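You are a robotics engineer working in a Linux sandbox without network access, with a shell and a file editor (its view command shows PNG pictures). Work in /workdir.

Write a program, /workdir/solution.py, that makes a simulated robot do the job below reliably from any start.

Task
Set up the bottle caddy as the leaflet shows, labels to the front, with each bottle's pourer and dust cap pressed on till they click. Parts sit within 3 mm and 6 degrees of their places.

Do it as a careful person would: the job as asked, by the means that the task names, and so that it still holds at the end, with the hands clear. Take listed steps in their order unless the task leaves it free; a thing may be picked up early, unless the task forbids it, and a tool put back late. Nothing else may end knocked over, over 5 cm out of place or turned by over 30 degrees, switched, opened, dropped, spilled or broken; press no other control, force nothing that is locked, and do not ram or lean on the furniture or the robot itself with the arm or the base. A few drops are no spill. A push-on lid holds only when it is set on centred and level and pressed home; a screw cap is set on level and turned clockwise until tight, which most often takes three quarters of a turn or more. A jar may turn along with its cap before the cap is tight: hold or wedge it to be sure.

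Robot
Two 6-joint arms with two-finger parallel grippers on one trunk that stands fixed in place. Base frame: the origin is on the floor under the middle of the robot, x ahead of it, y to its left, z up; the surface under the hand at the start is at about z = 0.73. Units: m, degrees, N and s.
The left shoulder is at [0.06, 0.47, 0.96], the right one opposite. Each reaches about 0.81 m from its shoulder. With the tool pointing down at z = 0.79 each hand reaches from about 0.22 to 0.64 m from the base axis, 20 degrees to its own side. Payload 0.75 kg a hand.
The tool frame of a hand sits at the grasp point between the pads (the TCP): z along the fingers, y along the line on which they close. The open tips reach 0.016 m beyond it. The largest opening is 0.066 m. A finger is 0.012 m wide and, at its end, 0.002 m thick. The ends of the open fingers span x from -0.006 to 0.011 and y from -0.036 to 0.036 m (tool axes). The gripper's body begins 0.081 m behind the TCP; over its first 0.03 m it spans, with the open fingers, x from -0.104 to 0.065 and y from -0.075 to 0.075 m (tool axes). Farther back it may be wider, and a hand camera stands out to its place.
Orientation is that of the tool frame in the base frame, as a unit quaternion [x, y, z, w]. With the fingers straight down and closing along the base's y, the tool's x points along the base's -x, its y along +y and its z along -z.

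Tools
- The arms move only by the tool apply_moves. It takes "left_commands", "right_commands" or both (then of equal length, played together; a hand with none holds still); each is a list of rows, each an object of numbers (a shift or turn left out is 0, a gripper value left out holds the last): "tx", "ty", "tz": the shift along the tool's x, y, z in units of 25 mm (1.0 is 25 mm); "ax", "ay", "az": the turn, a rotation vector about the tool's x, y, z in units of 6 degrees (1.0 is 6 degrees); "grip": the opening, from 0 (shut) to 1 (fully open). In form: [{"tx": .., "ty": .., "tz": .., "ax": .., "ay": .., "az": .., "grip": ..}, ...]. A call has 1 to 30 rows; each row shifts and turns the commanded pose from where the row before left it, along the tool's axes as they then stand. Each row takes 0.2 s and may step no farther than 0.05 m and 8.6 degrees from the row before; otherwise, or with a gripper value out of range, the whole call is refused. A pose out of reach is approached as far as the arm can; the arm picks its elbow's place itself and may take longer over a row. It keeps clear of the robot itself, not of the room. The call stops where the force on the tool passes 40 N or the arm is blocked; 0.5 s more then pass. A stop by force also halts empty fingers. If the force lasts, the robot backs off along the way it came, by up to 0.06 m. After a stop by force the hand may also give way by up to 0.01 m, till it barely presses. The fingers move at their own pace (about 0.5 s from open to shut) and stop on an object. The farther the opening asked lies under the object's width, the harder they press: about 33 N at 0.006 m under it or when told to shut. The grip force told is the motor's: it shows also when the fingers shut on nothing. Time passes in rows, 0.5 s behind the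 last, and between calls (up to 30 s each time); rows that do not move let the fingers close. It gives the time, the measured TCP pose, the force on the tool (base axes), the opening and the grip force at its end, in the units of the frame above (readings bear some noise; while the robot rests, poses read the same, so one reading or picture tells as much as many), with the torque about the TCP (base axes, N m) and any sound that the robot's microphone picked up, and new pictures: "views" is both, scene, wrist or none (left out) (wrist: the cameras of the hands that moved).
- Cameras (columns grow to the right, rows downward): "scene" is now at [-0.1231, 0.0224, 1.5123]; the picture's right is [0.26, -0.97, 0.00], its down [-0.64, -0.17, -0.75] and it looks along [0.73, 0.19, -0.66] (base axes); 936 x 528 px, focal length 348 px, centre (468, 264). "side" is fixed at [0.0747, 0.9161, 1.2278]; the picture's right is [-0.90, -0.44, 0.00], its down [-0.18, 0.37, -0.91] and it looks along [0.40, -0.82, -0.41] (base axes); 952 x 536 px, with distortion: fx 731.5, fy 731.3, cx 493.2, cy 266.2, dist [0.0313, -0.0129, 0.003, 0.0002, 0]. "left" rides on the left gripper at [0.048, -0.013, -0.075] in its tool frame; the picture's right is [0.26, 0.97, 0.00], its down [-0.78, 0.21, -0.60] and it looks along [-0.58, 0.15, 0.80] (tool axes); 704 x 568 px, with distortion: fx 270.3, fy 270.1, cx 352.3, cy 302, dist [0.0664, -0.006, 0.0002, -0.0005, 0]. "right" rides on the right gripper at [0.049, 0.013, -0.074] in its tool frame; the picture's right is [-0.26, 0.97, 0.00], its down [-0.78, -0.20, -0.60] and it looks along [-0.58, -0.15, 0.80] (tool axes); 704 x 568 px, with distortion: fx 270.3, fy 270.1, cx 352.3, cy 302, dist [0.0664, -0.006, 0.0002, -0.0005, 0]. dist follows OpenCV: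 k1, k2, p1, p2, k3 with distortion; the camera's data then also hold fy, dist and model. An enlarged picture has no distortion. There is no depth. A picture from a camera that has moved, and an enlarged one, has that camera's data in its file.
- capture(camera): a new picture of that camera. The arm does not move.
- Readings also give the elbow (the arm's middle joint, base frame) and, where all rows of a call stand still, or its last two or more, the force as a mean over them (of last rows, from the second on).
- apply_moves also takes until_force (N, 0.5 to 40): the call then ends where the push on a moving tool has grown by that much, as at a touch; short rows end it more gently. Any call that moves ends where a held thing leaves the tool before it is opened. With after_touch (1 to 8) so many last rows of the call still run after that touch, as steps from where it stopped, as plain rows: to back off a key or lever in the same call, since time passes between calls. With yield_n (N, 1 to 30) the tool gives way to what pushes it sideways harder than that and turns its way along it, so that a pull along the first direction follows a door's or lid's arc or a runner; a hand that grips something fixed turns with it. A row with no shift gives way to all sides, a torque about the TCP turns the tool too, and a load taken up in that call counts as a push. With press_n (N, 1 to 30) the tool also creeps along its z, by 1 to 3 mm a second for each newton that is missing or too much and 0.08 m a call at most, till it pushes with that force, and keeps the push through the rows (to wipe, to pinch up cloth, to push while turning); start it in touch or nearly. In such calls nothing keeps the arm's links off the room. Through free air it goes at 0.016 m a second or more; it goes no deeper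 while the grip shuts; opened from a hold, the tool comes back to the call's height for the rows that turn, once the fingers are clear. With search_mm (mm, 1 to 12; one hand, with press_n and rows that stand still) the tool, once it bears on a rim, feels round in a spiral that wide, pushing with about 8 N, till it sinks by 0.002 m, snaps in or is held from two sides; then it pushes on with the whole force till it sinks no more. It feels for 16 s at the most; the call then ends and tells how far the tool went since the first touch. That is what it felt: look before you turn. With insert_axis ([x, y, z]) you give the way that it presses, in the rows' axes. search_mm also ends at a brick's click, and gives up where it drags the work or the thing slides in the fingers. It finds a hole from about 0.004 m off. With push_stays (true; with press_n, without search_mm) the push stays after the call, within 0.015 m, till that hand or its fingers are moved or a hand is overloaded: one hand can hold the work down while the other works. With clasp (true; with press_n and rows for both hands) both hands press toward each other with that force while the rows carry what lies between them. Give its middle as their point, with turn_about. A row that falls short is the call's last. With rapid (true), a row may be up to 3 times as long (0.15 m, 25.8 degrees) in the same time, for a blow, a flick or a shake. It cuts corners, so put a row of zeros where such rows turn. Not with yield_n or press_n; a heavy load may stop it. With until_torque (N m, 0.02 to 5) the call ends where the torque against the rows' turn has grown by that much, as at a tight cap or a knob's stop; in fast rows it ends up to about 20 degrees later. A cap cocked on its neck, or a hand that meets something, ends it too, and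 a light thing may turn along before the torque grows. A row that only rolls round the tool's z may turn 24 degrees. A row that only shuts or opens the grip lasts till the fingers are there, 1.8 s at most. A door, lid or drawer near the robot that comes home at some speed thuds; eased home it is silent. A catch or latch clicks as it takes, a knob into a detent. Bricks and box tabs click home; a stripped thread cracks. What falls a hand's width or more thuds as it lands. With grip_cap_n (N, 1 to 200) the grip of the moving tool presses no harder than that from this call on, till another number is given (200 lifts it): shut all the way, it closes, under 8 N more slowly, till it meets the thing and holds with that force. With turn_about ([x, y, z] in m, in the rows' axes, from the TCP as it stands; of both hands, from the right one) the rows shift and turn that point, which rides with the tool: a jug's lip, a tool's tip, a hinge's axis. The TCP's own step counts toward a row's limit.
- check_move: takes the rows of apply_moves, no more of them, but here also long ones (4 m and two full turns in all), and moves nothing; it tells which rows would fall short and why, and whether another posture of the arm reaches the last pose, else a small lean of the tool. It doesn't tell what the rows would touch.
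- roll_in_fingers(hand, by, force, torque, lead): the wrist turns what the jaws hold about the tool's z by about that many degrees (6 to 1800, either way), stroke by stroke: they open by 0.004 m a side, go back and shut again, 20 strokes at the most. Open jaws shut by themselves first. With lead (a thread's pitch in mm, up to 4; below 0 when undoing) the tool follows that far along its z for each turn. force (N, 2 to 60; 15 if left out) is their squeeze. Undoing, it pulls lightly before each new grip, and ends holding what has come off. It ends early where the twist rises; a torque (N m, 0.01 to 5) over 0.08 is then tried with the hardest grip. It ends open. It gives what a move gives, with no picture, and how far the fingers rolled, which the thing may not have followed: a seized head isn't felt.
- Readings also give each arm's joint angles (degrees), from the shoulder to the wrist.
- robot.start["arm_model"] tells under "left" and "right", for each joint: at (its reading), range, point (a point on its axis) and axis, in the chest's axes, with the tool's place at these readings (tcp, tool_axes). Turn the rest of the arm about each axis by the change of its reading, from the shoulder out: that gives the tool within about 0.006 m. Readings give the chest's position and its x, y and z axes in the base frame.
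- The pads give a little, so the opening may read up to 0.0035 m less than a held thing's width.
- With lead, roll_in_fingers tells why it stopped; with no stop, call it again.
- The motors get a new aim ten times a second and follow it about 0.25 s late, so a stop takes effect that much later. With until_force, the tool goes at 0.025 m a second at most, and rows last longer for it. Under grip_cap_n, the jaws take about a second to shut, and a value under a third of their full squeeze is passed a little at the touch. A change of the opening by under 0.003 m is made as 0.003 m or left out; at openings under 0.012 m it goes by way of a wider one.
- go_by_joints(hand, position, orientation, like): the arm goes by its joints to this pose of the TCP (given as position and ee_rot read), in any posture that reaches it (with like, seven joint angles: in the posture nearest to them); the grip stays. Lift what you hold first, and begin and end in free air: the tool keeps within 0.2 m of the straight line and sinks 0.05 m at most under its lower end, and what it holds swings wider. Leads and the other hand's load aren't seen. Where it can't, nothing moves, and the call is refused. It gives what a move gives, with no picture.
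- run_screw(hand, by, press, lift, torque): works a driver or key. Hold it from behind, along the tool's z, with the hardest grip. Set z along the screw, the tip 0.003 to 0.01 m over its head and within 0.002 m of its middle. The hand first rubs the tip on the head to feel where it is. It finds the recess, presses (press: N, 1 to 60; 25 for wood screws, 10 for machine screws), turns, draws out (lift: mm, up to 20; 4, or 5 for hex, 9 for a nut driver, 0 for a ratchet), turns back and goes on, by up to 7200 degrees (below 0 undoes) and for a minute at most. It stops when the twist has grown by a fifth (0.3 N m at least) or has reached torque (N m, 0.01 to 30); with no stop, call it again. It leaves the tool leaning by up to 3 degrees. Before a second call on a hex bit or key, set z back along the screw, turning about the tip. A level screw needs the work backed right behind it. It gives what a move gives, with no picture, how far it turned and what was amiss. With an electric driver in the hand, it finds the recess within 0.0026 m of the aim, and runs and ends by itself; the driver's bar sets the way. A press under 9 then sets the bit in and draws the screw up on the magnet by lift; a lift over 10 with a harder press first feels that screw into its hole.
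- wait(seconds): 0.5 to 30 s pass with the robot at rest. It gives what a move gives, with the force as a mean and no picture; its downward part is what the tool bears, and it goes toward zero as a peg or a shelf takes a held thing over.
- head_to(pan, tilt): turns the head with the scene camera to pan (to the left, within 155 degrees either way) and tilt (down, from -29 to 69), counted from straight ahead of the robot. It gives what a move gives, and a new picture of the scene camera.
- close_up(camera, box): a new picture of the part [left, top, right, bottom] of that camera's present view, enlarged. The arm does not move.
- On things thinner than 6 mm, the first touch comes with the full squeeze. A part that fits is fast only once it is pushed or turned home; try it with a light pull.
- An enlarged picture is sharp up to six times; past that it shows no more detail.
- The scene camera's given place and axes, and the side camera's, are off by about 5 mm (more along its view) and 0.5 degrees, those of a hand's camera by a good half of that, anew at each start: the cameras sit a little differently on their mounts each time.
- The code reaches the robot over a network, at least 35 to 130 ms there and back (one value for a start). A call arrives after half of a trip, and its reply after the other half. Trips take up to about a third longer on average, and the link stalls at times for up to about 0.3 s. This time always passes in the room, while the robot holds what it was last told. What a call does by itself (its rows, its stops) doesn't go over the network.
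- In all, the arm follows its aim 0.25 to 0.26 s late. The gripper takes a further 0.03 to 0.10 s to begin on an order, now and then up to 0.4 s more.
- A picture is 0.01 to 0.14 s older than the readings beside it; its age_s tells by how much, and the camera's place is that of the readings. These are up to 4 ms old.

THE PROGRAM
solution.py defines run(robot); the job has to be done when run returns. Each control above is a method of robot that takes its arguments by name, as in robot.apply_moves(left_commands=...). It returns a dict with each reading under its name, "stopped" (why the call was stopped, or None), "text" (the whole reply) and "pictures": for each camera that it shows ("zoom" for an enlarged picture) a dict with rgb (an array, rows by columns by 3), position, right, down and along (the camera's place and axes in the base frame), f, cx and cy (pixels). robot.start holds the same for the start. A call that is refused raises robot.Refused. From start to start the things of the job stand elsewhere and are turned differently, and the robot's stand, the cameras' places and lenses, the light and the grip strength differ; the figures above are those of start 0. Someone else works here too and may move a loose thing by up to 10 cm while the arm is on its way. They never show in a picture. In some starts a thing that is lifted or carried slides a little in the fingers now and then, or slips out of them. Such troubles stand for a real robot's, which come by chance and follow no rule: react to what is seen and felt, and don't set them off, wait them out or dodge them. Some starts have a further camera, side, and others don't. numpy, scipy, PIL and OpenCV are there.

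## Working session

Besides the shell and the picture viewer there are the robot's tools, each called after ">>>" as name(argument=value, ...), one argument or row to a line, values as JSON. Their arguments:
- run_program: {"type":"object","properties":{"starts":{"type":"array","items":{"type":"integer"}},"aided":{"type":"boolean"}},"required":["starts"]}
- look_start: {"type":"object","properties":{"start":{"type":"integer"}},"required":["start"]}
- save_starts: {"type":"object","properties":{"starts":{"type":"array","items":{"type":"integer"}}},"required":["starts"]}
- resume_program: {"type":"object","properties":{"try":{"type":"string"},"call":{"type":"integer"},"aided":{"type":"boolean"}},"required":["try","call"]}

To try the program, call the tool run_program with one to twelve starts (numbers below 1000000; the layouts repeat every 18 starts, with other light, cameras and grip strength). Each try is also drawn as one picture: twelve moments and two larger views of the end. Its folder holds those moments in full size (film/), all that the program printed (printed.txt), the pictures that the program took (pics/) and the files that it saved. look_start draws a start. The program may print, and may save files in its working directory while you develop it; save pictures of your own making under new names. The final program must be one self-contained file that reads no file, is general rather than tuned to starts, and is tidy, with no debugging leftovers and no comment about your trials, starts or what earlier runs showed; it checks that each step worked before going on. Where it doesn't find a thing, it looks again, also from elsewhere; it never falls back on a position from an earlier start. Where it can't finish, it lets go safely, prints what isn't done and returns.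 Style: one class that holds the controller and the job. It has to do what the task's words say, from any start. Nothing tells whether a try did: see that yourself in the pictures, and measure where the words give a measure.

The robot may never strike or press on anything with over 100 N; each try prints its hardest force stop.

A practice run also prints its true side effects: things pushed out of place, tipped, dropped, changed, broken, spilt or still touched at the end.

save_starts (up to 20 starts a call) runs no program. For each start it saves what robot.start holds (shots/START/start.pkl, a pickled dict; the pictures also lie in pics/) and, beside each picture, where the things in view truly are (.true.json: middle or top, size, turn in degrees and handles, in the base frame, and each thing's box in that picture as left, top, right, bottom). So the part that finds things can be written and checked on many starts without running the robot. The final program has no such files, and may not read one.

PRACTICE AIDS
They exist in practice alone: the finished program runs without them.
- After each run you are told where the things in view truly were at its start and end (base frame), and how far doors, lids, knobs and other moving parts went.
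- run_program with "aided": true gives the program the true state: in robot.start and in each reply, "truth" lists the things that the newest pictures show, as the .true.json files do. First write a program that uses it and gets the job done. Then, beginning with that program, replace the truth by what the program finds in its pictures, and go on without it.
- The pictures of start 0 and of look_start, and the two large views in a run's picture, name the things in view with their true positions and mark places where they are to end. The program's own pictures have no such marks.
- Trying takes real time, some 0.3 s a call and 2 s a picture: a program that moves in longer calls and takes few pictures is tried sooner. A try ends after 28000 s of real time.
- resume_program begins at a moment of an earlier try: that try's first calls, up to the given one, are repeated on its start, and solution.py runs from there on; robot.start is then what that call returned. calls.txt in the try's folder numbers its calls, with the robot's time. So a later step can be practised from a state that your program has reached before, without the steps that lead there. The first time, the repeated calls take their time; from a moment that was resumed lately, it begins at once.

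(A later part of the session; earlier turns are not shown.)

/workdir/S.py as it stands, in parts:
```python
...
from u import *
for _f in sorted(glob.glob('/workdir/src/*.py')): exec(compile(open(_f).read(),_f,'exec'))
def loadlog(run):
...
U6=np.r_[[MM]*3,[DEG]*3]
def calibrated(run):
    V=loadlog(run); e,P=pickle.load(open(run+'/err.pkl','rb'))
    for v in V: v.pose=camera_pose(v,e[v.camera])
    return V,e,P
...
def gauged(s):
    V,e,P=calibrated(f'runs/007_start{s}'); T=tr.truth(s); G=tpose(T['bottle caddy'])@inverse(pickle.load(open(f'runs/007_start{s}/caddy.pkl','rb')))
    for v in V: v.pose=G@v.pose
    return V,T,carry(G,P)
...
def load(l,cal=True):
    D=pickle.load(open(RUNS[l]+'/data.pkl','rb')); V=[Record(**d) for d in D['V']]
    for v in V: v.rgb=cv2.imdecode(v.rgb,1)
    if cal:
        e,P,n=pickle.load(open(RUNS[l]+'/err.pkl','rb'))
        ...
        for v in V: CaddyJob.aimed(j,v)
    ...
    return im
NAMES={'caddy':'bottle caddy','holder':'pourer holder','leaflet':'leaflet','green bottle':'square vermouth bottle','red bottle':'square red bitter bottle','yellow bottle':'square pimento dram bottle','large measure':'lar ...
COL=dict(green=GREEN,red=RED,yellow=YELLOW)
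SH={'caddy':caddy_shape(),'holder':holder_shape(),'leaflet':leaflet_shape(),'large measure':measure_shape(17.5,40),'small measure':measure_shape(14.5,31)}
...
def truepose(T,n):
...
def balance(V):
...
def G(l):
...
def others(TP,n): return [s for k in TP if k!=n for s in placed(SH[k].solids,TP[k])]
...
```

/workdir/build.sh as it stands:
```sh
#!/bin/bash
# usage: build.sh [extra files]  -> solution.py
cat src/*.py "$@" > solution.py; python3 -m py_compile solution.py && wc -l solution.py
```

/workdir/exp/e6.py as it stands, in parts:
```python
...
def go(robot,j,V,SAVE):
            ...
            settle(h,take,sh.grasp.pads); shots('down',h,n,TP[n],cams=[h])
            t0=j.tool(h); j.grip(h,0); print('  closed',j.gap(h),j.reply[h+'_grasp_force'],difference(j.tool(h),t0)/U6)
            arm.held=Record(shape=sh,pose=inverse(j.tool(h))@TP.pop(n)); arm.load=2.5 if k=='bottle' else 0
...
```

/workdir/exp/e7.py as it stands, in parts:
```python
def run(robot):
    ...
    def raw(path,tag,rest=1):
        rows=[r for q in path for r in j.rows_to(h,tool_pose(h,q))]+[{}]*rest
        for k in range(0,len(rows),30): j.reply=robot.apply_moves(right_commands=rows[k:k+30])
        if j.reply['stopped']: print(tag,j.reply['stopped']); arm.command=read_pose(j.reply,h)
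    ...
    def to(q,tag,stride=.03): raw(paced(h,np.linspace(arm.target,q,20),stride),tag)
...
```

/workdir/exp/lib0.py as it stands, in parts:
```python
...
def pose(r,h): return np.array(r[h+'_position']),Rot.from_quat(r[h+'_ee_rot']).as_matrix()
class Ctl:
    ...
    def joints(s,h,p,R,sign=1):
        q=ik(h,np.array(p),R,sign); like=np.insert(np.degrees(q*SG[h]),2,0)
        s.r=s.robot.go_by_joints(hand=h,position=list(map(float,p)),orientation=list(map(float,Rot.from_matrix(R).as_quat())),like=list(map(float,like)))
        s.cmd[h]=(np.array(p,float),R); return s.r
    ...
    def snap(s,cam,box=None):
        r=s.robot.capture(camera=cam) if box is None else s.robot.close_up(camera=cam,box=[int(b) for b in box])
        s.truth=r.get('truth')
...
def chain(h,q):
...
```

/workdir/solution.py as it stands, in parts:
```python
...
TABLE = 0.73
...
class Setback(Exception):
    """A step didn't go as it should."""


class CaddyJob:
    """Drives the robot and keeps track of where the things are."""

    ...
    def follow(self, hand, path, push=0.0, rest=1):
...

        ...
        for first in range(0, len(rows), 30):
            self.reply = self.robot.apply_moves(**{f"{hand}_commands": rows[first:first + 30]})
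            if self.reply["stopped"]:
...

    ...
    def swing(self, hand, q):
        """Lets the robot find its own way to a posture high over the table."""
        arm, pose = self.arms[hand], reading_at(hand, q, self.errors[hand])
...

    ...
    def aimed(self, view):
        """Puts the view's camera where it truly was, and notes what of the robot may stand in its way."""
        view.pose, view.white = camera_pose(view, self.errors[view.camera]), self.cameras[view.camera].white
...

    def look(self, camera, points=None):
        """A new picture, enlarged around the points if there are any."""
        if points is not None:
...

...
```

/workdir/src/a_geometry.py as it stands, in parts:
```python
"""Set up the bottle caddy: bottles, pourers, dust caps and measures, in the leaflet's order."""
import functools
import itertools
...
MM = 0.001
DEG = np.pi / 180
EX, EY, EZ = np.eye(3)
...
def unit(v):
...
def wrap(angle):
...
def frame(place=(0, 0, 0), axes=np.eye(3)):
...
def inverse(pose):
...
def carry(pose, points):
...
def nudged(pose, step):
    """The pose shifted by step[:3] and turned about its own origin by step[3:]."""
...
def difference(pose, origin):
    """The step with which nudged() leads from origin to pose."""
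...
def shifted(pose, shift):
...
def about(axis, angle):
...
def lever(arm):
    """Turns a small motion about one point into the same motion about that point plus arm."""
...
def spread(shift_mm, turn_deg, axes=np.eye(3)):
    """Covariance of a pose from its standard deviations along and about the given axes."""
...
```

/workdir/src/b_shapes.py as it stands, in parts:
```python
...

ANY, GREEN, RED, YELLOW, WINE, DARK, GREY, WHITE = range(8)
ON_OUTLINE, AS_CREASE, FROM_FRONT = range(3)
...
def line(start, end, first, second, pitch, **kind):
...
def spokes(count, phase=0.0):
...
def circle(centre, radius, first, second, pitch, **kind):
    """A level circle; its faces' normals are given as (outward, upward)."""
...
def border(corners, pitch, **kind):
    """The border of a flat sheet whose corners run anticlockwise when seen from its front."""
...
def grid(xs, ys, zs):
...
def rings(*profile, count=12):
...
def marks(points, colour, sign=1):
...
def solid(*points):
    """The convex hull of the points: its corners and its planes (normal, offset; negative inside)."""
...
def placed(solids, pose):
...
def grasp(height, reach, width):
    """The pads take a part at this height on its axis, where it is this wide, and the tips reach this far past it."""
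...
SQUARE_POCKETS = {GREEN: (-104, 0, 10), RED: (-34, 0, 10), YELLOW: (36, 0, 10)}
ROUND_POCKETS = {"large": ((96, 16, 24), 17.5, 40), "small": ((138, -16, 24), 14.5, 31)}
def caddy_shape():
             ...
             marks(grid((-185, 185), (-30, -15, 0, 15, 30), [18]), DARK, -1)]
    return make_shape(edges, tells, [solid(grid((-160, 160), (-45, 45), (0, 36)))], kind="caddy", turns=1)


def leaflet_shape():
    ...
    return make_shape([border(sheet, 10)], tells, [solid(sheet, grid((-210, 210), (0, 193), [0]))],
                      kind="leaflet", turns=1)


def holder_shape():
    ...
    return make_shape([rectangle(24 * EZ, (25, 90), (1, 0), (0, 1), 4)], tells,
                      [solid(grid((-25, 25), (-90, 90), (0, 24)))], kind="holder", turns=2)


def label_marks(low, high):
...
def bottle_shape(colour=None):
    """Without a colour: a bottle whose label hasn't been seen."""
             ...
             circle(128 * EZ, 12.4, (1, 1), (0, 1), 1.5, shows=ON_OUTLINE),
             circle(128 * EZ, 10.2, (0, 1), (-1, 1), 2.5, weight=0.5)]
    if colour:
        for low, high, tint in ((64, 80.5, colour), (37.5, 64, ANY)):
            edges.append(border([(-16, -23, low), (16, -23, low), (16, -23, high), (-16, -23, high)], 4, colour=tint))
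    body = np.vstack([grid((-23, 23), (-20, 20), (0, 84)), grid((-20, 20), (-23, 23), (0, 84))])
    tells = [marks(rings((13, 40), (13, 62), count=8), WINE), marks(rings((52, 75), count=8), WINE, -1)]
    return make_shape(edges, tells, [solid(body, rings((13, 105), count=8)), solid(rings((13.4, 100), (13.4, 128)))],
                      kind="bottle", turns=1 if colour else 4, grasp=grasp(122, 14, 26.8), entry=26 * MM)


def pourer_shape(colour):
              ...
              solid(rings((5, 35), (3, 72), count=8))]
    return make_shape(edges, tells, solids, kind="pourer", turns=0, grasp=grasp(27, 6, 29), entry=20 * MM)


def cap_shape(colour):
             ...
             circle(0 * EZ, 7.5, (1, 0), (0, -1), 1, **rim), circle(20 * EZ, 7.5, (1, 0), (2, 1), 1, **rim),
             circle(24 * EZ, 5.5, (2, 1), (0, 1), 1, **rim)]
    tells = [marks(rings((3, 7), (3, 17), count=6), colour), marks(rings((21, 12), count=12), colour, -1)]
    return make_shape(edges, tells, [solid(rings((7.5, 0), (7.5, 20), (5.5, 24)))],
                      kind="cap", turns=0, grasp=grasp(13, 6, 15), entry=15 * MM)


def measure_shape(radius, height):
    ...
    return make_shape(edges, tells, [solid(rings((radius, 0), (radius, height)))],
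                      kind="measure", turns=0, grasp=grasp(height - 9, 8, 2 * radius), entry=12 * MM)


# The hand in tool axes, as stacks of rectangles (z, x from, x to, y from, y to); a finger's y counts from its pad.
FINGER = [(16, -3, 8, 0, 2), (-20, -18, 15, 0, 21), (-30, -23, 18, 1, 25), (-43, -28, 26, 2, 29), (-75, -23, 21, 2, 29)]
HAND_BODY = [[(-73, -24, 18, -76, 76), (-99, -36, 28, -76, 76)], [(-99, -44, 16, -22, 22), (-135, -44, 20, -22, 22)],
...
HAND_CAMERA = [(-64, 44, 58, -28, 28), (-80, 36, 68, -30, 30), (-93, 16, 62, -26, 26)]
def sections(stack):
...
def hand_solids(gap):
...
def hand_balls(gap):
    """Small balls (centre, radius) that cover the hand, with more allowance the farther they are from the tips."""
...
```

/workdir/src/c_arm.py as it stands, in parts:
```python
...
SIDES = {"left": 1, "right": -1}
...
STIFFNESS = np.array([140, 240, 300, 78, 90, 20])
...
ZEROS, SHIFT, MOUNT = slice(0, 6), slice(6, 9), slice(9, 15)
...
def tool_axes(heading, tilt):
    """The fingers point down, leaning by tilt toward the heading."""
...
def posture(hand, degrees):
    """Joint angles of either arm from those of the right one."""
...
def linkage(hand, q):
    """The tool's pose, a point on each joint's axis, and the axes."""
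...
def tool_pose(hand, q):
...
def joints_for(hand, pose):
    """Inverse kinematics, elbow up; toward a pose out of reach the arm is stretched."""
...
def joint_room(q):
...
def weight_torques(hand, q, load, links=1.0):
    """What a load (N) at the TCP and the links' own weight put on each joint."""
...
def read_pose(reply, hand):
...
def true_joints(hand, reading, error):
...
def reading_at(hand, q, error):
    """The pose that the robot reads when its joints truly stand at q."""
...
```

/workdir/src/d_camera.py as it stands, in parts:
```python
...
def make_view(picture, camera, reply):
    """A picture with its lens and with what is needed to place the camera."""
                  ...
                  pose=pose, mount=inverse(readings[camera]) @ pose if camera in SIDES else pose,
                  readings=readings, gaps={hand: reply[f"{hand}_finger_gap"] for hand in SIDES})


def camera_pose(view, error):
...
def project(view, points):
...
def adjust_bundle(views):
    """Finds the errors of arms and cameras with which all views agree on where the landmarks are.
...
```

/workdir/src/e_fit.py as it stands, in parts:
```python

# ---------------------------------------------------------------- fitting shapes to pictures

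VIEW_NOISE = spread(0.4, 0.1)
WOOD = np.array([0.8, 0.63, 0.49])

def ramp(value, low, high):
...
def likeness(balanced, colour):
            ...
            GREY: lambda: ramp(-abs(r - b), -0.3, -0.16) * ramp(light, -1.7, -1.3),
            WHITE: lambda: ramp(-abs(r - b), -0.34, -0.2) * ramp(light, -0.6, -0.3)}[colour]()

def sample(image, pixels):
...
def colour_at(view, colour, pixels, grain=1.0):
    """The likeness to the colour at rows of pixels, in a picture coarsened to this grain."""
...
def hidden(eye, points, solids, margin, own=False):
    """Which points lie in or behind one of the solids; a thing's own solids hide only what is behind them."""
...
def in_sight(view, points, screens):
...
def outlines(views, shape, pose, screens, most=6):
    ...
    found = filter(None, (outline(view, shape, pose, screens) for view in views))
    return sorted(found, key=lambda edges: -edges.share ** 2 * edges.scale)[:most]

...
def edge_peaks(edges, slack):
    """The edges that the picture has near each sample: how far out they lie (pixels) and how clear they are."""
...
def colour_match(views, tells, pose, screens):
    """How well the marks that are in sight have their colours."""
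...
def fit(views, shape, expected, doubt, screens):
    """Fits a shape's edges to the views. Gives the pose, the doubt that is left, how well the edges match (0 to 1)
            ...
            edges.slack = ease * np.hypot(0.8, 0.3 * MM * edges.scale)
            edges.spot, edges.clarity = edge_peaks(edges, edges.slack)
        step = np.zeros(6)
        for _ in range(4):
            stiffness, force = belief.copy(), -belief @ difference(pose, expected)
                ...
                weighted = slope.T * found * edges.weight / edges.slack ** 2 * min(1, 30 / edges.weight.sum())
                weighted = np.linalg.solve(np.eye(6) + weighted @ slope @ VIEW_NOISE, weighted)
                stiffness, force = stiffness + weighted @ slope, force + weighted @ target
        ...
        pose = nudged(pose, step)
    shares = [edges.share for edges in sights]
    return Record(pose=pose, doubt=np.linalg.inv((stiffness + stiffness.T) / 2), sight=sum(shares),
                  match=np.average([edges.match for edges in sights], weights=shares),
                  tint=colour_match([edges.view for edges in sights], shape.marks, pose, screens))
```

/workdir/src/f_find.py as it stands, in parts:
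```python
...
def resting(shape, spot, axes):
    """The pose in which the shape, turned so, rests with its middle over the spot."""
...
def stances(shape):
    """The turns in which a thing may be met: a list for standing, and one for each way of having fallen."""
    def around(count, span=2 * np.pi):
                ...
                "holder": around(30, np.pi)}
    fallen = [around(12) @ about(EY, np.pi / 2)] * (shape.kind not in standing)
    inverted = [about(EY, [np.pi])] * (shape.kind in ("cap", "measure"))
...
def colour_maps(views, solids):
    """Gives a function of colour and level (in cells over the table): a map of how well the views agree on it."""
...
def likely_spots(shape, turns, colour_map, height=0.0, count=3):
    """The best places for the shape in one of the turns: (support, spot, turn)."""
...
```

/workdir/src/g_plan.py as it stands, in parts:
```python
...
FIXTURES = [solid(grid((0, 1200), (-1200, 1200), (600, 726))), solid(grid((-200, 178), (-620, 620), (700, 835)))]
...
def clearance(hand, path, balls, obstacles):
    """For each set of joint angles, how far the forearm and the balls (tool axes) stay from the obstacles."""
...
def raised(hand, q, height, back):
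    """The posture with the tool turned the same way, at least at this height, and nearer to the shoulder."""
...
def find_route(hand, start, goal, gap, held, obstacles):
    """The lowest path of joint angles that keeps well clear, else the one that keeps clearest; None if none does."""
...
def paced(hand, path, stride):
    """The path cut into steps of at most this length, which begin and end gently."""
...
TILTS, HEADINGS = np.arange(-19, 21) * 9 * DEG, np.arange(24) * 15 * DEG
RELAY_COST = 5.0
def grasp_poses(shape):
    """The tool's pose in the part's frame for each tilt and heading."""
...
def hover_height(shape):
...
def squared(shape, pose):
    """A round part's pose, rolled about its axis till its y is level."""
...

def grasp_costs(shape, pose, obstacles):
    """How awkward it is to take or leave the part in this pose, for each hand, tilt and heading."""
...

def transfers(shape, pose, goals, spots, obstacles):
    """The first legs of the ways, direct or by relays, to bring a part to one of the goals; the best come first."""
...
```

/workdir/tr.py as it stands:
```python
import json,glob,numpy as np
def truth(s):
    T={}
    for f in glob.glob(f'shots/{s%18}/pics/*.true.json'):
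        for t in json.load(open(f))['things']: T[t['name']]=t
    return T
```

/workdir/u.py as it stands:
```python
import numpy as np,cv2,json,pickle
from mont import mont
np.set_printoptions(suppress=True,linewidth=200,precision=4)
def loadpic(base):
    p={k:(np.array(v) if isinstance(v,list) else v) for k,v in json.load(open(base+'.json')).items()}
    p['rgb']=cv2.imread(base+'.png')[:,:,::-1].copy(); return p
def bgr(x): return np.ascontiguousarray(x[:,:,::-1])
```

```bash
cd /workdir && cat > ed.py <<'EOF'
def sub(f,*pairs):
    f='/workdir/'+(f if '/' in f or f.endswith('.py') else __import__('glob').glob(f'src/{f}*.py',root_dir='/workdir')[0]); s=open(f).read()
    for a,b in zip(pairs[::2],pairs[1::2]):
        assert s.count(a)==1,(f,s.count(a),a); s=s.replace(a,b)
    open(f,'w').write(s)
def between(f,a,b,new):
    f='/workdir/'+__import__('glob').glob(f'src/{f}*.py',root_dir='/workdir')[0]; s=open(f).read()
    assert s.count(a)==1,(f,s.count(a),a); i=s.index(a); j=s.index(b,i+1) if b else len(s)
    open(f,'w').write(s[:i]+new+s[j:])
EOF
cp -r src src_old0; cat > /tmp/e.py <<'EOF'
from ed import *
sub('b_','ANY, GREEN, RED, YELLOW, WINE, DARK, GREY, WHITE = range(8)','ANY, GREEN, RED, YELLOW, WINE, DARK, GREY, WHITE, PAPER = range(9)',
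'''             circle(128 * EZ, 10.2, (0, 1), (-1, 1), 2.5, weight=0.5)]
    if colour:
        for low, high, tint in ((64, 80.5, colour), (37.5, 64, ANY)):
            edges.append(border([(-16, -23, low), (16, -23, low), (16, -23, high), (-16, -23, high)], 4, colour=tint))
''','''             circle(128 * EZ, 10.2, (0, 1), (-1, 1), 2.5, weight=0.5)]
    for out in spokes(4):
        middle, reach = 23 * out + 84 * EZ, 18 * np.cross(EZ, out)
        edges.append(line(middle - reach, middle + reach, out, out + 0.8 * EZ, 2.5, shows=ON_OUTLINE))
    if colour:
        edges.append(border([(-16, -23, 64), (16, -23, 64), (16, -23, 80.5), (-16, -23, 80.5)], 2, colour=colour))
        edges += [line((x, -23, 38), (x, -23, 63), -EY, x * EX, 2, shows=FROM_FRONT) for x in (-16, 16)]
''',
'''             circle(24 * EZ, 5.5, (2, 1), (0, 1), 1, **rim)]
''','''             circle(24 * EZ, 5.5, (2, 1), (0, 1), 1, **rim),
             circle(24 * EZ, 5.5, (0, 1), (2, 1), 1.5, shows=FROM_FRONT), circle(0 * EZ, 7.5, (0, -1), (1, 0), 2, shows=FROM_FRONT)]
''',
'kind="caddy", turns=1','kind="caddy", turns=1, least_match=0.42',
'kind="leaflet", turns=1','kind="leaflet", turns=1, least_match=0.45',
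'kind="holder", turns=2','kind="holder", turns=2, least_match=0.45',
'kind="bottle", turns=1 if colour else 4,','kind="bottle", turns=1 if colour else 4, least_match=0.42,',
'kind="pourer", turns=0,','kind="pourer", turns=0, least_match=0.37,',
'kind="cap", turns=0,','kind="cap", turns=0, least_match=0.35,',
'kind="measure", turns=0,','kind="measure", turns=0, least_match=0.5,')
sub('e_','VIEW_NOISE = spread(0.4, 0.1)\n','',
'''            WHITE: lambda''','''            PAPER: lambda: ramp(light, -0.9, -0.6) * ramp(-redder, -0.3, -0.2) * ramp(-yellower, -0.45, -0.3),
            WHITE: lambda''',
'''            edges.spot, edges.clarity = edge_peaks(edges, edges.slack)
''','''            edges.spot, edges.clarity = edge_peaks(edges, edges.slack)
            edges.noise = spread(0.25 + 0.7 * np.linalg.norm(edges.view.pose[:3, 3] - pose[:3, 3]), 0.1)
''','slope @ VIEW_NOISE','slope @ edges.noise',
'''                  match=np.average([edges.match for edges in sights], weights=shares),
                  tint=colour_match([edges.view for edges in sights], shape.marks, pose, screens))''',
'''                  match=match, tint=tint,
                  good=match > shape.least_match and tint > (0.28 if shape.kind == "bottle" else 0.5))''',
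'''    shares = [edges.share for edges in sights]
''','''    shares = [edges.share for edges in sights]
    match = np.average([edges.match for edges in sights], weights=shares)
    tint = colour_match([edges.view for edges in sights], shape.marks, pose, screens)
''')
sub('f_','''    fallen = [around(12) @''','''    fallen = [around(12 if shape.kind == "cap" else 36) @''')
open('/workdir/src/f_find.py','a').write('''

def resting_doubt(shape, pose, shift_mm, height_mm=0.6):
    """The doubt about a thing that may have been pushed this far along what it rests on."""
    length = np.linalg.norm((shape.corners @ pose[:3, :3].T)[:, :2], axis=1).max()
    return spread((shift_mm, shift_mm, height_mm), (0.01, 0.01, 1.3 * shift_mm * MM / length / DEG))


def look_alikes(shape, pose):
    """The pose, and those about the same middle that are easily taken for it."""
    yaws = (0, 180) if shape.kind == "caddy" or abs(pose[2, 2]) < 0.5 else (0, 30, 60) if shape.turns == 4 else (0,)
    return [frame(carry(pose, shape.middle), about(EZ, yaw * DEG) @ pose[:3, :3]) @ frame(-shape.middle) for yaw in yaws]


def best_fit(views, shape, poses, shift_mm, screens):
    """The best of the fits that begin at these poses; None if none is good."""
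    fits = [fit(views, shape, pose, resting_doubt(shape, pose, shift_mm), screens) for pose in poses]
    return max((found for found in fits if found and found.good and found.sight > 0.4),
               key=lambda found: found.match, default=None)


def guesses(shape, colour_map, heights):
    """Poses in which the shape may stand or lie, grouped by place, the likeliest places first."""
    spots = [spot for k, turns in enumerate(stances(shape)) for height in ([0] if k else heights)
             for spot in likely_spots(shape, turns, colour_map, height, 4 if shape.kind == "bottle" and not k else 3)]
    groups = []
    for strength, spot, axes in sorted(spots, key=lambda spot: -spot[0] - 0.3 * spot[2][2, 2]):
        if strength > 0.15:
            group = next((group for group in groups if np.linalg.norm(group.spot - spot) < 22 * MM), None)
            if not group:
                groups.append(group := Record(spot=spot, poses=[]))
            group.poses += look_alikes(shape, resting(shape, spot, axes))
    return [group.poses for group in groups[:5]]


def read_label(views, pose, colour, screens):
    """How clearly a bottle shows a label of this colour, and its pose turned to where that label is."""
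    poses = pose @ frame(axes=about(EZ, np.arange(0, 360, 5) * DEG))
    band, paper = (carry(poses, label_marks(*heights)) for heights in ((68, 77), (44, 60)))
    total, weights = np.zeros((2, len(poses)))
    for view in views:
        facing = -(unit(view.pose[:3, 3] - band.mean(1)) * poses[:, :3, 1]).sum(1)
        shown, likenesses = [], []
        for points, tint in ((band, colour), (paper, PAPER)):
            seen = in_sight(view, points.reshape(-1, 3), screens).reshape(len(poses), -1)
            shown.append(seen.mean(1))
            likenesses.append(seen.any() and (colour_at(view, tint, project(view, points)) * seen).sum(1) / (seen.sum(1) + 0.1))
        weight = ramp(facing, 0.15, 0.5) * ramp(np.minimum(*shown), 0.2, 1)
        total, weights = total + weight * np.multiply(*likenesses), weights + weight
    clarity = total / (weights + 0.15)
    return clarity.max(), poses[(np.roll(clarity, 2) + clarity + np.roll(clarity, -2)).argmax()]
''')
EOF
./py /tmp/e.py; cat > exp/b4.py <<'EOF'
from S import *
import sys
B=bottle_shape(); rng=np.random.default_rng(0)
for l in range(int(sys.argv[1]),18,2):
    V,TP,P=G(l)
    for mode,vs in enumerate([V[:3],V]):
      s=f'{l:2d} {mode}'
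      for c in COL:
        n=c+' bottle'; o=others(TP,n); p=nudged(TP[n],np.r_[rng.normal(size=2)*.003,0,0,0,rng.uniform(0,7)])
        b=best_fit(vs,B,look_alikes(B,p),6,o)
        if not b: s+=' | no bottle'; continue
        L={k:read_label(vs,b.pose,COL[k],o) for k in COL}; s+=' | %.2f (%.2f)'%(L[c][0],max(L[k][0] for k in COL if k!=c))
        if L[c][0]>.15:
            r=best_fit(vs,SH[n],[L[c][1]],2,o); s+=' yaw %.0f'%(difference(L[c][1],TP[n])[5]/DEG)+(' -> %.1f m%.2f'%(difference(r.pose,TP[n])[5]/DEG,r.match) if r else ' nofit')
      print(s)
EOF
(./py exp/b4.py 0 > /tmp/o0 & ./py exp/b4.py 1 > /tmp/o1; wait); sort -k2,2 -k1,1n /tmp/o0 /tmp/o1
```

```text
 0 0 | 0.86 (0.05) yaw -2 -> 1.0 m0.70 | 0.09 (0.00) | 0.91 (0.06) yaw -0 -> 0.2 m0.62
 1 0 | 0.81 (0.03) yaw -7 -> 1.3 m0.69 | 0.62 (0.00) yaw -6 -> 0.5 m0.52 | 0.91 (0.03) yaw 2 -> 0.9 m0.63
 2 0 | 0.90 (0.05) yaw -5 -> 0.6 m0.68 | 0.20 (0.00) yaw -122 nofit | 0.09 (0.01)
 3 0 | 0.37 (0.09) yaw 10 -> 0.6 m0.55 | 0.88 (0.00) yaw -5 -> 2.6 m0.49 | 0.14 (0.02)
 4 0 | 0.48 (0.06) yaw 3 -> -1.3 m0.58 | 0.01 (0.00) | 0.85 (0.07) yaw 6 -> -1.7 m0.66
 5 0 | 0.00 (0.04) | 0.13 (0.00) | 0.83 (0.07) yaw -5 -> 0.9 m0.65
 6 0 | 0.89 (0.05) yaw -3 -> 1.0 m0.69 | 0.13 (0.00) | 0.91 (0.08) yaw 4 -> -1.6 m0.63
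 7 0 | 0.91 (0.05) yaw -2 -> 0.6 m0.79 | 0.87 (0.00) yaw -2 -> -0.2 m0.55 | 0.84 (0.05) yaw -3 -> 0.6 m0.72
 8 0 | 0.00 (0.00) | 0.00 (0.00) | 0.88 (0.10) yaw -4 -> 1.9 m0.64
 9 0 | 0.91 (0.03) yaw -5 -> 0.6 m0.66 | 0.13 (0.00) | 0.00 (0.00)
10 0 | 0.00 (0.00) | 0.91 (0.00) yaw -5 -> 0.2 m0.59 | 0.79 (0.00) yaw -6 -> -0.6 m0.64
11 0 | 0.91 (0.03) yaw -2 nofit | 0.86 (0.00) yaw 0 -> 1.6 m0.48 | 0.91 (0.06) yaw 3 -> 0.1 m0.74
12 0 | 0.85 (0.04) yaw -0 -> -0.6 m0.78 | 0.11 (0.00) | 0.91 (0.04) yaw 2 -> -1.1 m0.55
13 0 | 0.00 (0.02) | 0.86 (0.00) yaw 5 -> 2.7 m0.59 | 0.90 (0.05) yaw 1 -> 1.0 m0.71
14 0 | no bottle | 0.91 (0.00) yaw -3 -> 0.2 m0.52 | 0.88 (0.08) yaw -7 -> 1.1 m0.68
15 0 | 0.00 (0.00) | 0.91 (0.00) yaw 5 -> -0.5 m0.50 | 0.17 (0.12) yaw -15 -> -1.9 m0.57
16 0 | 0.91 (0.05) yaw 8 -> -1.0 m0.72 | 0.02 (0.00) | 0.47 (0.04) yaw 7 -> 2.0 m0.67
17 0 | 0.91 (0.03) yaw -6 -> 0.7 m0.72 | 0.88 (0.00) yaw -5 -> 0.0 m0.54 | 0.88 (0.05) yaw -4 -> 0.3 m0.78
 0 1 | 0.82 (0.04) yaw -9 -> 0.4 m0.48 | 0.09 (0.00) | 0.88 (0.04) yaw -1 -> 0.7 m0.54
 1 1 | 0.67 (0.04) yaw -2 -> 0.8 m0.51 | 0.81 (0.00) yaw 3 -> 0.4 m0.51 | 0.88 (0.02) yaw 1 -> 0.5 m0.63
 2 1 | 0.92 (0.06) yaw -6 -> 0.4 m0.56 | 0.58 (0.00) yaw 3 -> 7.4 m0.49 | 0.83 (0.03) yaw -7 -> 0.2 m0.56
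 3 1 | 0.45 (0.06) yaw 12 -> 1.0 m0.52 | 0.87 (0.00) yaw -6 -> 1.4 m0.55 | 0.68 (0.04) yaw -0 -> 1.4 m0.56
 4 1 | 0.38 (0.08) yaw 4 -> 3.1 m0.48 | 0.02 (0.00) | 0.94 (0.02) yaw -3 -> 0.8 m0.63
 5 1 | 0.26 (0.04) yaw -4 -> 0.3 m0.50 | 0.81 (0.00) yaw 2 -> 3.4 m0.53 | 0.85 (0.05) yaw -5 -> 1.0 m0.61
 6 1 | 0.88 (0.05) yaw 2 -> 0.0 m0.47 | 0.94 (0.00) yaw 0 -> -0.5 m0.50 | 0.95 (0.03) yaw 1 -> -1.3 m0.60
 7 1 | 0.84 (0.04) yaw -3 -> 0.1 m0.54 | 0.81 (0.00) yaw -2 -> 0.0 m0.54 | 0.88 (0.04) yaw -6 -> 1.5 m0.62
 8 1 | 0.06 (0.05) | 0.77 (0.00) yaw -4 -> -2.1 m0.43 | 0.85 (0.07) yaw -4 -> 1.7 m0.53
 9 1 | 0.96 (0.06) yaw -2 -> 0.5 m0.55 | 0.82 (0.00) yaw 2 -> -1.1 m0.49 | 0.87 (0.06) yaw 3 -> -6.7 m0.51
10 1 | 0.59 (0.03) yaw 4 -> -0.5 m0.50 | 0.85 (0.00) yaw 2 -> 0.1 m0.55 | 0.82 (0.03) yaw -5 -> 0.7 m0.53
11 1 | 0.81 (0.02) yaw -4 -> 1.0 m0.54 | 0.82 (0.00) yaw 4 -> 2.5 m0.51 | 0.91 (0.02) yaw -7 -> 0.8 m0.60
12 1 | 0.93 (0.03) yaw 3 -> -1.2 m0.49 | 0.90 (0.00) yaw 0 -> -1.1 m0.52 | no bottle
13 1 | 0.24 (0.05) yaw -2 -> 7.4 m0.51 | 0.83 (0.00) yaw 2 -> 0.5 m0.45 | 0.86 (0.03) yaw 2 -> 1.8 m0.64
14 1 | no bottle | 0.88 (0.00) yaw 0 -> 1.0 m0.52 | 0.84 (0.07) yaw -4 -> 1.0 m0.61
15 1 | 0.63 (0.06) yaw 3 -> 0.4 m0.54 | 0.86 (0.00) yaw -2 -> -0.4 m0.50 | 0.94 (0.08) yaw 5 -> -1.7 m0.57
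16 1 | 0.93 (0.02) yaw -0 -> -0.6 m0.60 | 0.95 (0.00) yaw -2 -> -2.5 m0.50 | 0.82 (0.04) yaw -2 -> 2.1 m0.60
17 1 | 0.88 (0.05) yaw -2 -> 0.8 m0.62 | 0.89 (0.00) yaw -4 -> -0.4 m0.54 | 0.88 (0.03) yaw -8 -> -0.2 m0.65
```

```bash
cd /workdir && cat > /tmp/e.py <<'EOF'
from ed import *
sub('b_','marks(rings((13, 40), (13, 62), count=8), WINE)','marks(rings((19, 40), (13, 62), (8, 72), count=8), WINE)')
sub('e_','(0.28 if shape.kind','(0.2 if shape.kind','key=lambda edges: -edges.share ** 2 * edges.scale','key=lambda edges: -edges.weight.sum() ** 2 * edges.scale')
between('g_','def grasp_costs','def transfers','''def tool_costs(hand, shape, tools, obstacles):
    """How awkward it is to take or leave the part with the tool in each of these poses; infinite where impossible."""
    costs, level = np.full(tools.shape[:-2], np.inf), (abs(tools[..., 2, 1]) < 0.12) & (tools[..., 2, 2] < -0.05)
    low, high = (joints_for(hand, shifted(tools[level], lift * EZ)) for lift in (0, hover_height(shape)))
    room = np.minimum(joint_room(low), joint_room(high)) * (abs(high - low).max(1) < 35 * DEG)
    clear, reached = np.zeros(len(room)), room > 0
    clear[reached] = np.minimum(*(clearance(hand, q[reached], hand_balls(shape.grasp.opening), obstacles) for q in (low, high)))
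    lean = np.arccos(np.clip(-tools[level][:, 2, 2], -1, 1))
    cost = (lean / (35 * DEG)) ** 2 + 3 * ramp(-room, -12 * DEG, 0) ** 2 + 6 * ramp(-clear, -10 * MM, 0) ** 2
    costs[level] = np.where(clear > 0, cost + 0.1 * (low[:, 3] ** 2 + low[:, 5] ** 2), np.inf)
    return costs


def grasp_costs(shape, pose, obstacles):
    """The costs of having the part in this pose, for each hand, tilt and heading."""
    return np.array([tool_costs(hand, shape, squared(shape, pose) @ grasp_poses(shape), obstacles) for hand in SIDES])


def free_spots(obstacles):
    """Places on the table, between the arms, with room around them."""
    cells = grid(np.arange(0.27, 0.46, 0.03), np.arange(-0.3, 0.31, 0.03), [TABLE])
    room = np.min([(np.c_[cells + 0.01 * EZ, np.ones(len(cells))] @ part.planes.T).max(1)
                   for part in obstacles if part.corners[:, 2].max() > TABLE], axis=0)
    wishes = np.vstack([grid((0.3, 0.39), (-0.12, 0, 0.12), [TABLE]), grid([0.33], (-0.27, 0.27), [TABLE])])
    best = np.unique([(np.linalg.norm(cells - wish, axis=1) + 2 * np.maximum(0.08 - room, 0) + (room < 0.05)).argmin()
                      for wish in wishes])
    return cells[best[room[best] >= 0.05]]


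def relay_stops(shape, lying, obstacles):
    """The ways to leave the part on a free spot of the table for a new grip, with their costs."""
    for spot in free_spots(obstacles):
        costs = grasp_costs(shape, frame(spot), obstacles)
        for count, yaw in enumerate(HEADINGS if shape.turns else [0]):
            yield frame(spot, about(EZ, yaw)), np.roll(costs, -count, axis=2)
        for yaw in HEADINGS[::3] if lying and not shape.turns else []:
            pose = resting(shape, spot, about(EZ, yaw) @ about(EY, 90 * DEG))
            yield pose, grasp_costs(shape, pose, obstacles)


''')
between('g_','def transfers',None,'''def transfers(shape, pose, goals, obstacles):
    """The first legs of the ways, direct or by relays, to bring a part to one of the goals; the best come first."""
    def any_heading(costs):
        return costs if shape.turns else costs.min(-1, keepdims=True)

    start = grasp_costs(shape, pose, obstacles)
    stops = [(goal, grasp_costs(shape, goal, obstacles)) for goal in goals]
    if min((any_heading(start) + costs).min() for _, costs in stops) > start.min() + RELAY_COST / 2:
        stops += relay_stops(shape, pose[2, 2] < 0.5, obstacles)
    tables = any_heading(np.array([costs for _, costs in stops]))
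    to_go = np.where(np.arange(len(stops)) < len(goals), 0, np.inf)[:, None, None, None]
    for _ in range(3):
        onward = tables + (tables + to_go).min(0)
        to_go[len(goals):] = onward[len(goals):].min((1, 2, 3), keepdims=True) + RELAY_COST
    total, via = start + (tables + to_go).min(0), np.broadcast_to((tables + to_go).argmin(0), start.shape)
    for hand, tilt, heading in zip(*np.unravel_index(np.argsort(total, axis=None)[:40], total.shape)):
        if np.isfinite(total[hand, tilt, heading]):
            grip = grasp_poses(shape)[tilt, heading]
            yield Record(hand=list(SIDES)[hand], take=squared(shape, pose) @ grip, stop=stops[via[hand, tilt, heading]][0],
                         held=Record(shape=shape, pose=inverse(grip)))


def ways_down(hand, held, stops, near, obstacles):
    """The stops at which the hand can leave what it holds, each with the tool's pose; the best come first."""
    rolls = frame(axes=about(EZ, np.zeros(1) if held.shape.turns else np.arange(72) * 5 * DEG))
    tools = np.array(stops)[:, None] @ rolls @ inverse(held.pose)
    costs = tool_costs(hand, held.shape, tools, obstacles) + 0.5 * np.tanh(5 * abs(joints_for(hand, tools) - near).max(-1))
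    order = zip(*np.unravel_index(np.argsort(costs, axis=None)[:12], costs.shape))
    return [(stops[stop], tools[stop, roll]) for stop, roll in order if np.isfinite(costs[stop, roll])]


def vantages(lens, point, toward, distance, obstacles):
    """Postures from which a hand's camera sees the point from about that direction: (merit, hand, joint angles)."""
    ways = unit(spokes(12)[:, None] + np.tan(np.array([30, 42, 55, 68, 82]) * DEG)[:, None] * EZ).reshape(-1, 3)
    ways = ways[[not hidden(point + distance * way, point[None], obstacles, 2 * MM)[0] for way in ways]]
    axes = tool_axes(HEADINGS, np.arange(-60, 61, 15)[:, None] * DEG).reshape(-1, 3, 3)
    tools = frame(point + distance * ways[:, None] - axes @ lens.mount[:3, 3], axes).reshape(-1, 4, 4)
    q, local = joints_for(lens.camera, tools), np.einsum("nji,nj->ni", tools[:, :3, :3], point - tools[:, :3, 3])
    central = unit(local - lens.mount[:3, 3]) @ lens.mount[:3, 2]
    usable = (joint_room(q) > 0) & (central > 0.76) & ~hidden(lens.mount[:3, 3], local, hand_solids(WIDEST), 12 * MM)
    merit = np.repeat(ways @ toward, len(axes)) + 0.3 * central
    best = np.flatnonzero(usable)[np.argsort(-merit[usable])[:600]]
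    best = best[clearance(lens.camera, q[best], hand_balls(WIDEST), obstacles) > 18 * MM]
    return [(merit[k], lens.camera, q[k]) for k in best[:1]]
''')
sub('b_','FINGER = [','WIDEST = 66 * MM\nFINGER = [')
EOF
./py /tmp/e.py; cat > src/h_job1.py <<'EOF'


# ---------------------------------------------------------------- the job

PARK = (-36, -29, 124, 0, 86, 0)
CALIBRATION_POSTURES = [(14, 28, 87, 68, 82, -20), (19, 5, 122, 80, 34, -3), (51, 48, 39, 28, 85, 66),
                        (51, 41, 72, -76, 55, 80), (64, 18, 102, -60, 31, 95), (64, 0, 117, -86, 29, 10),
                        (67, 54, 42, -66, 104, 10), (42, 39, 65, -46, 89, -7), (60, 54, 39, -57, 82, -116),
                        (47, 40, 68, -61, 63, -140), (32, 17, 78, -2, 33, -116), (48, -12, 134, -44, 30, -53),
                        (28, 28, 66, 0, 60, 153), (38, 45, 33, 0, 78, 150), (42, 26, 72, 0, 82, 0),
                        (5, 21, 80, 0, 54, -150), (3, 30, 62, 0, 70, 90)]
SURVEY_ZONES = [grid((0.25, 0.72), sides, (0.73, 0.82)) for sides in ((0.08, 0.56), (-0.24, 0.3), (-0.48, 0.0))]
# Where things may be as long as they haven't been found: all over the table, and higher at its back.
UNEXPLORED = [solid(grid((200, 800), (-900, 900), (730, 865))),
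              solid(grid((620, 900), (-1200, 1200), [730]), grid((740, 900), (-1200, 1200), [1000]))]
# A joint rests off its aim by a sag, and trails it by a friction; each is a constant plus a share of its torque.
SAG = np.array([[0, -0.04, 0.2, 0, 0.07, 0], [0, 0.2, 0, 0.75, 0.6, 0]]) * DEG
FRICTION = np.array([[0.15, 0.45, 0.33, 0.15, 0.18, 0.16], [0, 0.085, 0, 0, 0, 0]]) * DEG
# Small errors of place are left to the joints that move most finely.
NIMBLENESS = np.array([0.12, 0.08, 0.15, 1, 1, 0.1])


class Setback(Exception):
    """A step didn't go as it should."""


def make_thing(name, shape, base=None, seat=(0, 0, 0), colour=None):
    """A thing of the job; a part belongs at the seat (mm) on its base. Its pose is None while it is held or not found."""
    return Record(name=name, shape=shape, base=base, seat=frame(np.array(seat) * MM), colour=colour, pose=None,
                  seated=False, clicked=False)


class CaddyJob:
    """Drives the robot and keeps track of where the things are."""

    def __init__(self, robot):
        self.robot, self.reply, self.heard = robot, robot.start, ""
        self.errors = {"left": np.zeros(15), "right": np.zeros(15), "scene": np.zeros(6)}
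        self.cameras = {name: make_view(robot.start["pictures"][name], name, robot.start) for name in self.errors}
        self.arms = {hand: Record(held=None, load=0.0) for hand in SIDES}
        for hand in SIDES:
            self.start_afresh(hand)
        self.leaflet, self.caddy, self.holder = (make_thing(shape.kind, shape)
                                                 for shape in (leaflet_shape(), caddy_shape(), holder_shape()))
        bottles, pourers, caps = [], [], []
        for name, colour in (("green", GREEN), ("red", RED), ("yellow", YELLOW)):
            bottles.append(make_thing(f"{name} bottle", bottle_shape(colour), self.caddy, SQUARE_POCKETS[colour], colour))
            pourers.append(make_thing(f"{name} pourer", pourer_shape(colour), bottles[-1], (0, 0, 108), colour))
            caps.append(make_thing(f"{name} cap", cap_shape(colour), pourers[-1], (0, 0, 57), colour))
        measures = [make_thing(f"{name} measure", measure_shape(radius, height), self.caddy, seat)
                    for name, (seat, radius, height) in ROUND_POCKETS.items()]
        self.steps = [bottles, pourers, caps, measures]
        self.things = [self.leaflet, self.caddy, self.holder, *bottles, *pourers, *measures, *caps]
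        self.plain_bottle, self.unread, self.clues, self.span = bottle_shape(), [], [], [0.0, 0.0]

    def call(self, control, **arguments):
        try:
            reply = getattr(self.robot, control)(**arguments)
        except self.robot.Refused as refusal:
            raise Setback(f"{control} was refused: {refusal}") from refusal
        self.reply = {**self.reply, "stopped": None, **reply}
        self.heard += str(reply.get("heard") or "")
        return reply

    # ------------------------------------------------------------ moving

    def joints(self, hand):
        return true_joints(hand, read_pose(self.reply, hand), self.errors[hand])

    def tool(self, hand):
        return tool_pose(hand, self.joints(hand))

    def gap(self, hand):
        return self.reply[f"{hand}_finger_gap"]

    def start_afresh(self, hand):
        """Takes the arm's readings for its command, as the robot does after a stop."""
        arm = self.arms[hand]
        arm.command, arm.target, arm.trimmed = read_pose(self.reply, hand), self.joints(hand), self.joints(hand)
        arm.trim, arm.trend = np.zeros(6), np.zeros(6)

    def rows_to(self, hand, pose):
        arm = self.arms[hand]
        start, step = arm.command, difference(pose, arm.command)
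        count = 1 + int(max(np.linalg.norm(step[:3]) / 0.048, np.linalg.norm(step[3:]) / (8.4 * DEG)))
        rows = []
        for share in np.arange(1, count + 1) / count:
            pose = nudged(start, share * step)
            row = difference(inverse(arm.command) @ pose, np.eye(4)) / np.repeat([25 * MM, 6 * DEG], 3)
            rows.append(dict(zip(("tx", "ty", "tz", "ax", "ay", "az"), map(float, row))))
            arm.command = pose
        return rows

    def drive(self, hand, aims, rest=1):
        """Commands these joint angles one after the other, raised by what the arm sags."""
        rows = []
        for q in aims:
            sag = SAG[0] + SAG[1] * weight_torques(hand, q, 0) + weight_torques(hand, q, self.arms[hand].load, 0) / STIFFNESS
            rows += self.rows_to(hand, reading_at(hand, q - sag, self.errors[hand]))
        rows += [{}] * rest
        for first in range(0, len(rows), 30):
            if self.call("apply_moves", **{f"{hand}_commands": rows[first:first + 30]})["stopped"]:
                self.start_afresh(hand)
                raise Setback(f"the {hand} arm stopped: {self.reply['stopped']}")

    def follow(self, hand, path, rest=1):
        """Takes the joints along a path, aiming ahead by what their friction holds them back."""
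        arm, aims = self.arms[hand], []
        for q in path:
            arm.trend = np.clip(arm.trend + (q + arm.trim - arm.trimmed) / (0.15 * DEG), -1, 1)
            arm.target, arm.trimmed = q, q + arm.trim
            aims.append(arm.trimmed + arm.trend * (FRICTION[0] + FRICTION[1] * abs(weight_torques(hand, q, arm.load))))
        self.drive(hand, aims, rest)

    def travel(self, hand, goal, obstacles):
        """Goes to a posture around the obstacles."""
        arm = self.arms[hand]
        route = find_route(hand, arm.target, goal, self.gap(hand), arm.held, obstacles)
        if route is None:
            raise Setback(f"the {hand} arm has no clear way")
        arm.trim = np.zeros(6)
        self.follow(hand, paced(hand, route, 0.02 if arm.held else 0.035), rest=2)

    def slide(self, hand, pose, stride=6 * MM):
        """Goes to a pose near by in a straight line."""
        start = tool_pose(hand, self.arms[hand].target)
        step = difference(pose, start)
        shares = np.linspace(0, 1, 2 + int(np.linalg.norm(step * np.repeat([1, 0.2], 3)) / stride))[1:]
        self.follow(hand, joints_for(hand, np.array([nudged(start, share * step) for share in shares])))

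    def correction(self, hand, point, miss, care_for_height):
        """The change of the joints that moves a point, which rides with the tool, by miss."""
        pose, points, axes = linkage(hand, self.joints(hand))
        slope = np.cross(axes, carry(pose, point) - points).T * NIMBLENESS
        slack = np.diag([1, 1, 1 / care_for_height ** 2]) * 0.015 ** 2
        return NIMBLENESS * (slope.T @ np.linalg.solve(slope @ slope.T + slack, np.clip(miss, -4 * MM, 4 * MM)))

    def settle(self, hand, pose, point, tolerance=0.5 * MM, stride=6 * MM, tries=10):
        """Slides to the pose and trims the aim until a point that rides with the tool is straight over or under its place.

        Returns how much too high the point is."""
        for _ in range(tries):
            self.slide(hand, pose, stride)
            miss = carry(pose, point) - carry(self.tool(hand), point)
            if np.linalg.norm(miss[:2]) < tolerance:
                break
            self.arms[hand].trim += 0.7 * self.correction(hand, point, miss * (1, 1, 0), 0.2)
        return -miss[2]

    def descend(self, hand, pose, point, tolerance, stride=6 * MM):
        """Comes down to the pose in two stages, the second allowing for the height by which the first was missed.

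        Returns the pose as it had to be aimed."""
        excess = self.settle(hand, shifted(pose, 8 * MM * EZ), point, 2 * tolerance, stride)
        aim = shifted(pose, -np.clip(excess, -5 * MM, 6 * MM) * EZ)
        self.settle(hand, aim, point, tolerance, stride)
        return aim

    def grip(self, hand, gap):
        row = {"grip": float(np.clip(gap / WIDEST, 0, 1))}
        if self.call("apply_moves", **{f"{hand}_commands": [row, row]})["stopped"]:
            self.start_afresh(hand)

    def swing(self, hand, q):
        """Lets the robot find its own way to a posture high over the table."""
        pose = reading_at(hand, q, self.errors[hand])
        self.call("go_by_joints", hand=hand, position=pose[:3, 3].tolist(),
                  orientation=Rotation.from_matrix(pose[:3, :3]).as_quat().tolist(),
                  like=np.insert(posture(hand, q / DEG) / DEG, 2, 0).tolist())
        self.start_afresh(hand)
        if not self.reply["stopped"]:
            self.arms[hand].command = pose

    def park(self, hand, obstacles):
        if abs(self.arms[hand].target - posture(hand, PARK)).max() > 5 * DEG:
            self.travel(hand, posture(hand, PARK), obstacles)

    # ------------------------------------------------------------ what stands where

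    def solids(self, *but):
        """The solids of all things whose place is known, held ones included."""
        poses = [(thing, thing.pose) for thing in self.things if thing.pose is not None]
        poses += [(arm.held.thing, self.tool(hand) @ arm.held.pose) for hand, arm in self.arms.items() if arm.held]
        return [part for thing, pose in poses if not any(thing is other for other in but)
                for part in placed(thing.shape.solids, pose)]

    def obstacles(self, *but):
        """What the arms keep clear of. To either side of the job's things, the table counts as taken by other things."""
        result = FIXTURES + self.solids(*but, *(arm.held.thing for arm in self.arms.values() if arm.held))
        for side, edge in zip((-1, 1), np.array(self.span) / MM):
            foot, top, far = (edge + side * distance for distance in (70, 160, 1200))
            result += [solid(grid((200, 900), (foot, far), [730]), grid((200, 900), (top, far), [850])),
                       solid(grid((620, 900), (top, far), [730]), grid((740, 900), (top, far), [1000]))]
        return result

    def seat(self, thing):
        if thing.base.pose is None:
            raise Setback(f"the {thing.base.name} isn't found")
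        return thing.base.pose @ thing.seat

    def note(self, thing, pose):
        """Notes where a thing was seen (None: not where it was); what is seated on it goes with it."""
        thing.pose, thing.seated = pose, False
        if pose is not None:
            self.span = [min(self.span[0], pose[1, 3]), max(self.span[1], pose[1, 3])]
            if thing.base and thing.base.pose is not None:
                off = inverse(self.seat(thing)) @ pose
                alignment = off.diagonal()[:3].min() if thing.shape.turns else off[2, 2]
                thing.seated = np.linalg.norm(off[:3, 3]) < 4.5 * MM and alignment > np.cos(10 * DEG)
                thing.clicked &= thing.seated
        for part in self.things:
            if part.base is thing and part.seated:
                self.note(part, None if pose is None else self.seat(part))

    # ------------------------------------------------------------ seeing

    def aimed(self, view):
        """Puts the view's camera where it truly was, and notes what of the robot may stand in its way."""
        view.pose, view.white = camera_pose(view, self.errors[view.camera]), self.cameras[view.camera].white
        view.screens = []
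        for hand in SIDES:
            pose, points, _ = linkage(hand, true_joints(hand, view.readings[hand], self.errors[hand]))
            view.screens += placed(hand_solids(view.gaps[hand]), pose)
            if hand != view.camera:
                knots = [*points[1:4], pose[:3, 3] - 0.14 * pose[:3, 2]]
                view.screens += [solid(*(knot / MM + grid(*[(-32, 32)] * 3) for knot in pair))
                                 for pair in itertools.pairwise(knots)] + placed([solid(*sections(HAND_CAMERA))], pose)
        return view

    def look(self, camera, points=None):
        """A new picture, enlarged around the points if there are any."""
        if points is not None:
            lens = self.cameras[camera]
            lens.readings = {hand: read_pose(self.reply, hand) for hand in SIDES}
            lens.pose, size = camera_pose(lens, self.errors[camera]), np.array(lens.rgb.shape[1::-1])
            shares = np.clip(project(lens, points) / size, 0, 1)
            half = max(np.ptp(shares, axis=0).max() / 2, 1 / 12)
            if half < 0.42:
                middle = np.clip((shares.min(0) + shares.max(0)) / 2, half, 1 - half)
                box = np.r_[(middle - half) * size, (middle + half) * size].astype(int).tolist()
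                picture = self.call("close_up", camera=camera, box=box)["pictures"]["zoom"]
                return self.aimed(make_view(picture, camera, self.reply))
        return self.aimed(make_view(self.call("capture", camera=camera)["pictures"][camera], camera, self.reply))

    def close_looks(self, cameras, *subjects):
        """Enlarged pictures of the subjects, each a shape and its pose."""
        corners = np.vstack([carry(pose, shape.corners) for shape, pose in subjects])
        points = (corners[:, None] + 12 * MM * np.vstack([np.eye(3), -np.eye(3)])).reshape(-1, 3)
        return [self.look(camera, points) for camera in cameras]

    def calibrate(self):
        """Looks at the table from many postures, learns from it how arms and cameras are off, and returns the views."""
        for hand in SIDES:
            self.swing(hand, posture(hand, PARK))
        self.cameras["scene"] = make_view(self.call("head_to", pan=0, tilt=50)["pictures"]["scene"], "scene", self.reply)
        views = [self.look("scene", zone) for zone in SURVEY_ZONES]
        for hand in SIDES:
            for angles in CALIBRATION_POSTURES:
                self.travel(hand, posture(hand, angles), FIXTURES + UNEXPLORED)
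                views.append(self.look(hand))
            self.park(hand, FIXTURES + UNEXPLORED)
        self.errors, _, agreeing = adjust_bundle(views)
        if min(agreeing["left"], agreeing["right"]) < 6 or not agreeing["scene"]:
            raise Setback("the cameras' views don't agree")
        views, table = list(map(self.aimed, views)), grid(np.linspace(0.25, 0.6, 15), np.linspace(-0.35, 0.35, 29), [TABLE])
        for camera, lens in self.cameras.items():
            lens.white = np.median(np.vstack([sample(view.rgb, project(view, table)[None])[0][in_sight(view, table, [])]
                                              for view in views if view.camera == camera]), axis=0) / WOOD
        self.level(list(map(self.aimed, views)))
        for hand, arm in self.arms.items():
            arm.target = arm.trimmed = self.joints(hand)
        return list(map(self.aimed, views))

    def level(self, views):
        """The views fix all heights but for a common offset; this takes that from the caddy, which stands on the table."""
        shape = self.caddy.shape
        fits = [fit(views, shape, pose, resting_doubt(shape, pose, 6, 5), [])
                for poses in guesses(shape, colour_maps(views, []), [0]) for pose in poses]
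        best = max(filter(None, fits), key=lambda found: found.match, default=None)
        if not best:
            raise Setback("the caddy isn't found")
        for error in (self.errors["scene"], *(self.errors[hand][SHIFT] for hand in SIDES)):
            error[2] -= best.pose[2, 3] - TABLE

    def find(self, thing, views):
        """Searches the views for a thing: on its seat, and wherever its colours are. Returns its pose or None."""
        shape, screens = thing.shape, self.solids()
        if thing.base and thing.base.pose is not None:
            found = best_fit(views, shape, [self.seat(thing)], 1.5, screens)
            if found and (shape.kind != "bottle" or thing.was_seated):
                return found.pose
        model = self.plain_bottle if shape.kind == "bottle" else shape
        explained = self.solids(self.holder, self.caddy) if shape.kind in ("pourer", "cap") else screens
        for poses in guesses(model, colour_maps(views, explained), [8 * MM, 0] if shape.kind == "pourer" else [0]):
            closer = views + (self.close_looks(["scene"], (model, poses[0])) if thing.base else [])
            found = best_fit(closer, model, poses, 6, screens)
            if found and model is not shape:
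                clarity, pose = read_label(closer, found.pose, thing.colour, screens)
                self.unread.append(found.pose)
                found = clarity > 0.3 and best_fit(closer, shape, [pose], 2, screens)
            if found:
                return found.pose
        return None

    def lookouts(self):
        """Where else to look: at all sides of bottles whose labels haven't been seen, then down on the whole table."""
        for side in spokes(4):
            done = [thing.pose for thing in self.steps[0] if thing.pose is not None]
            for pose in list(self.unread):
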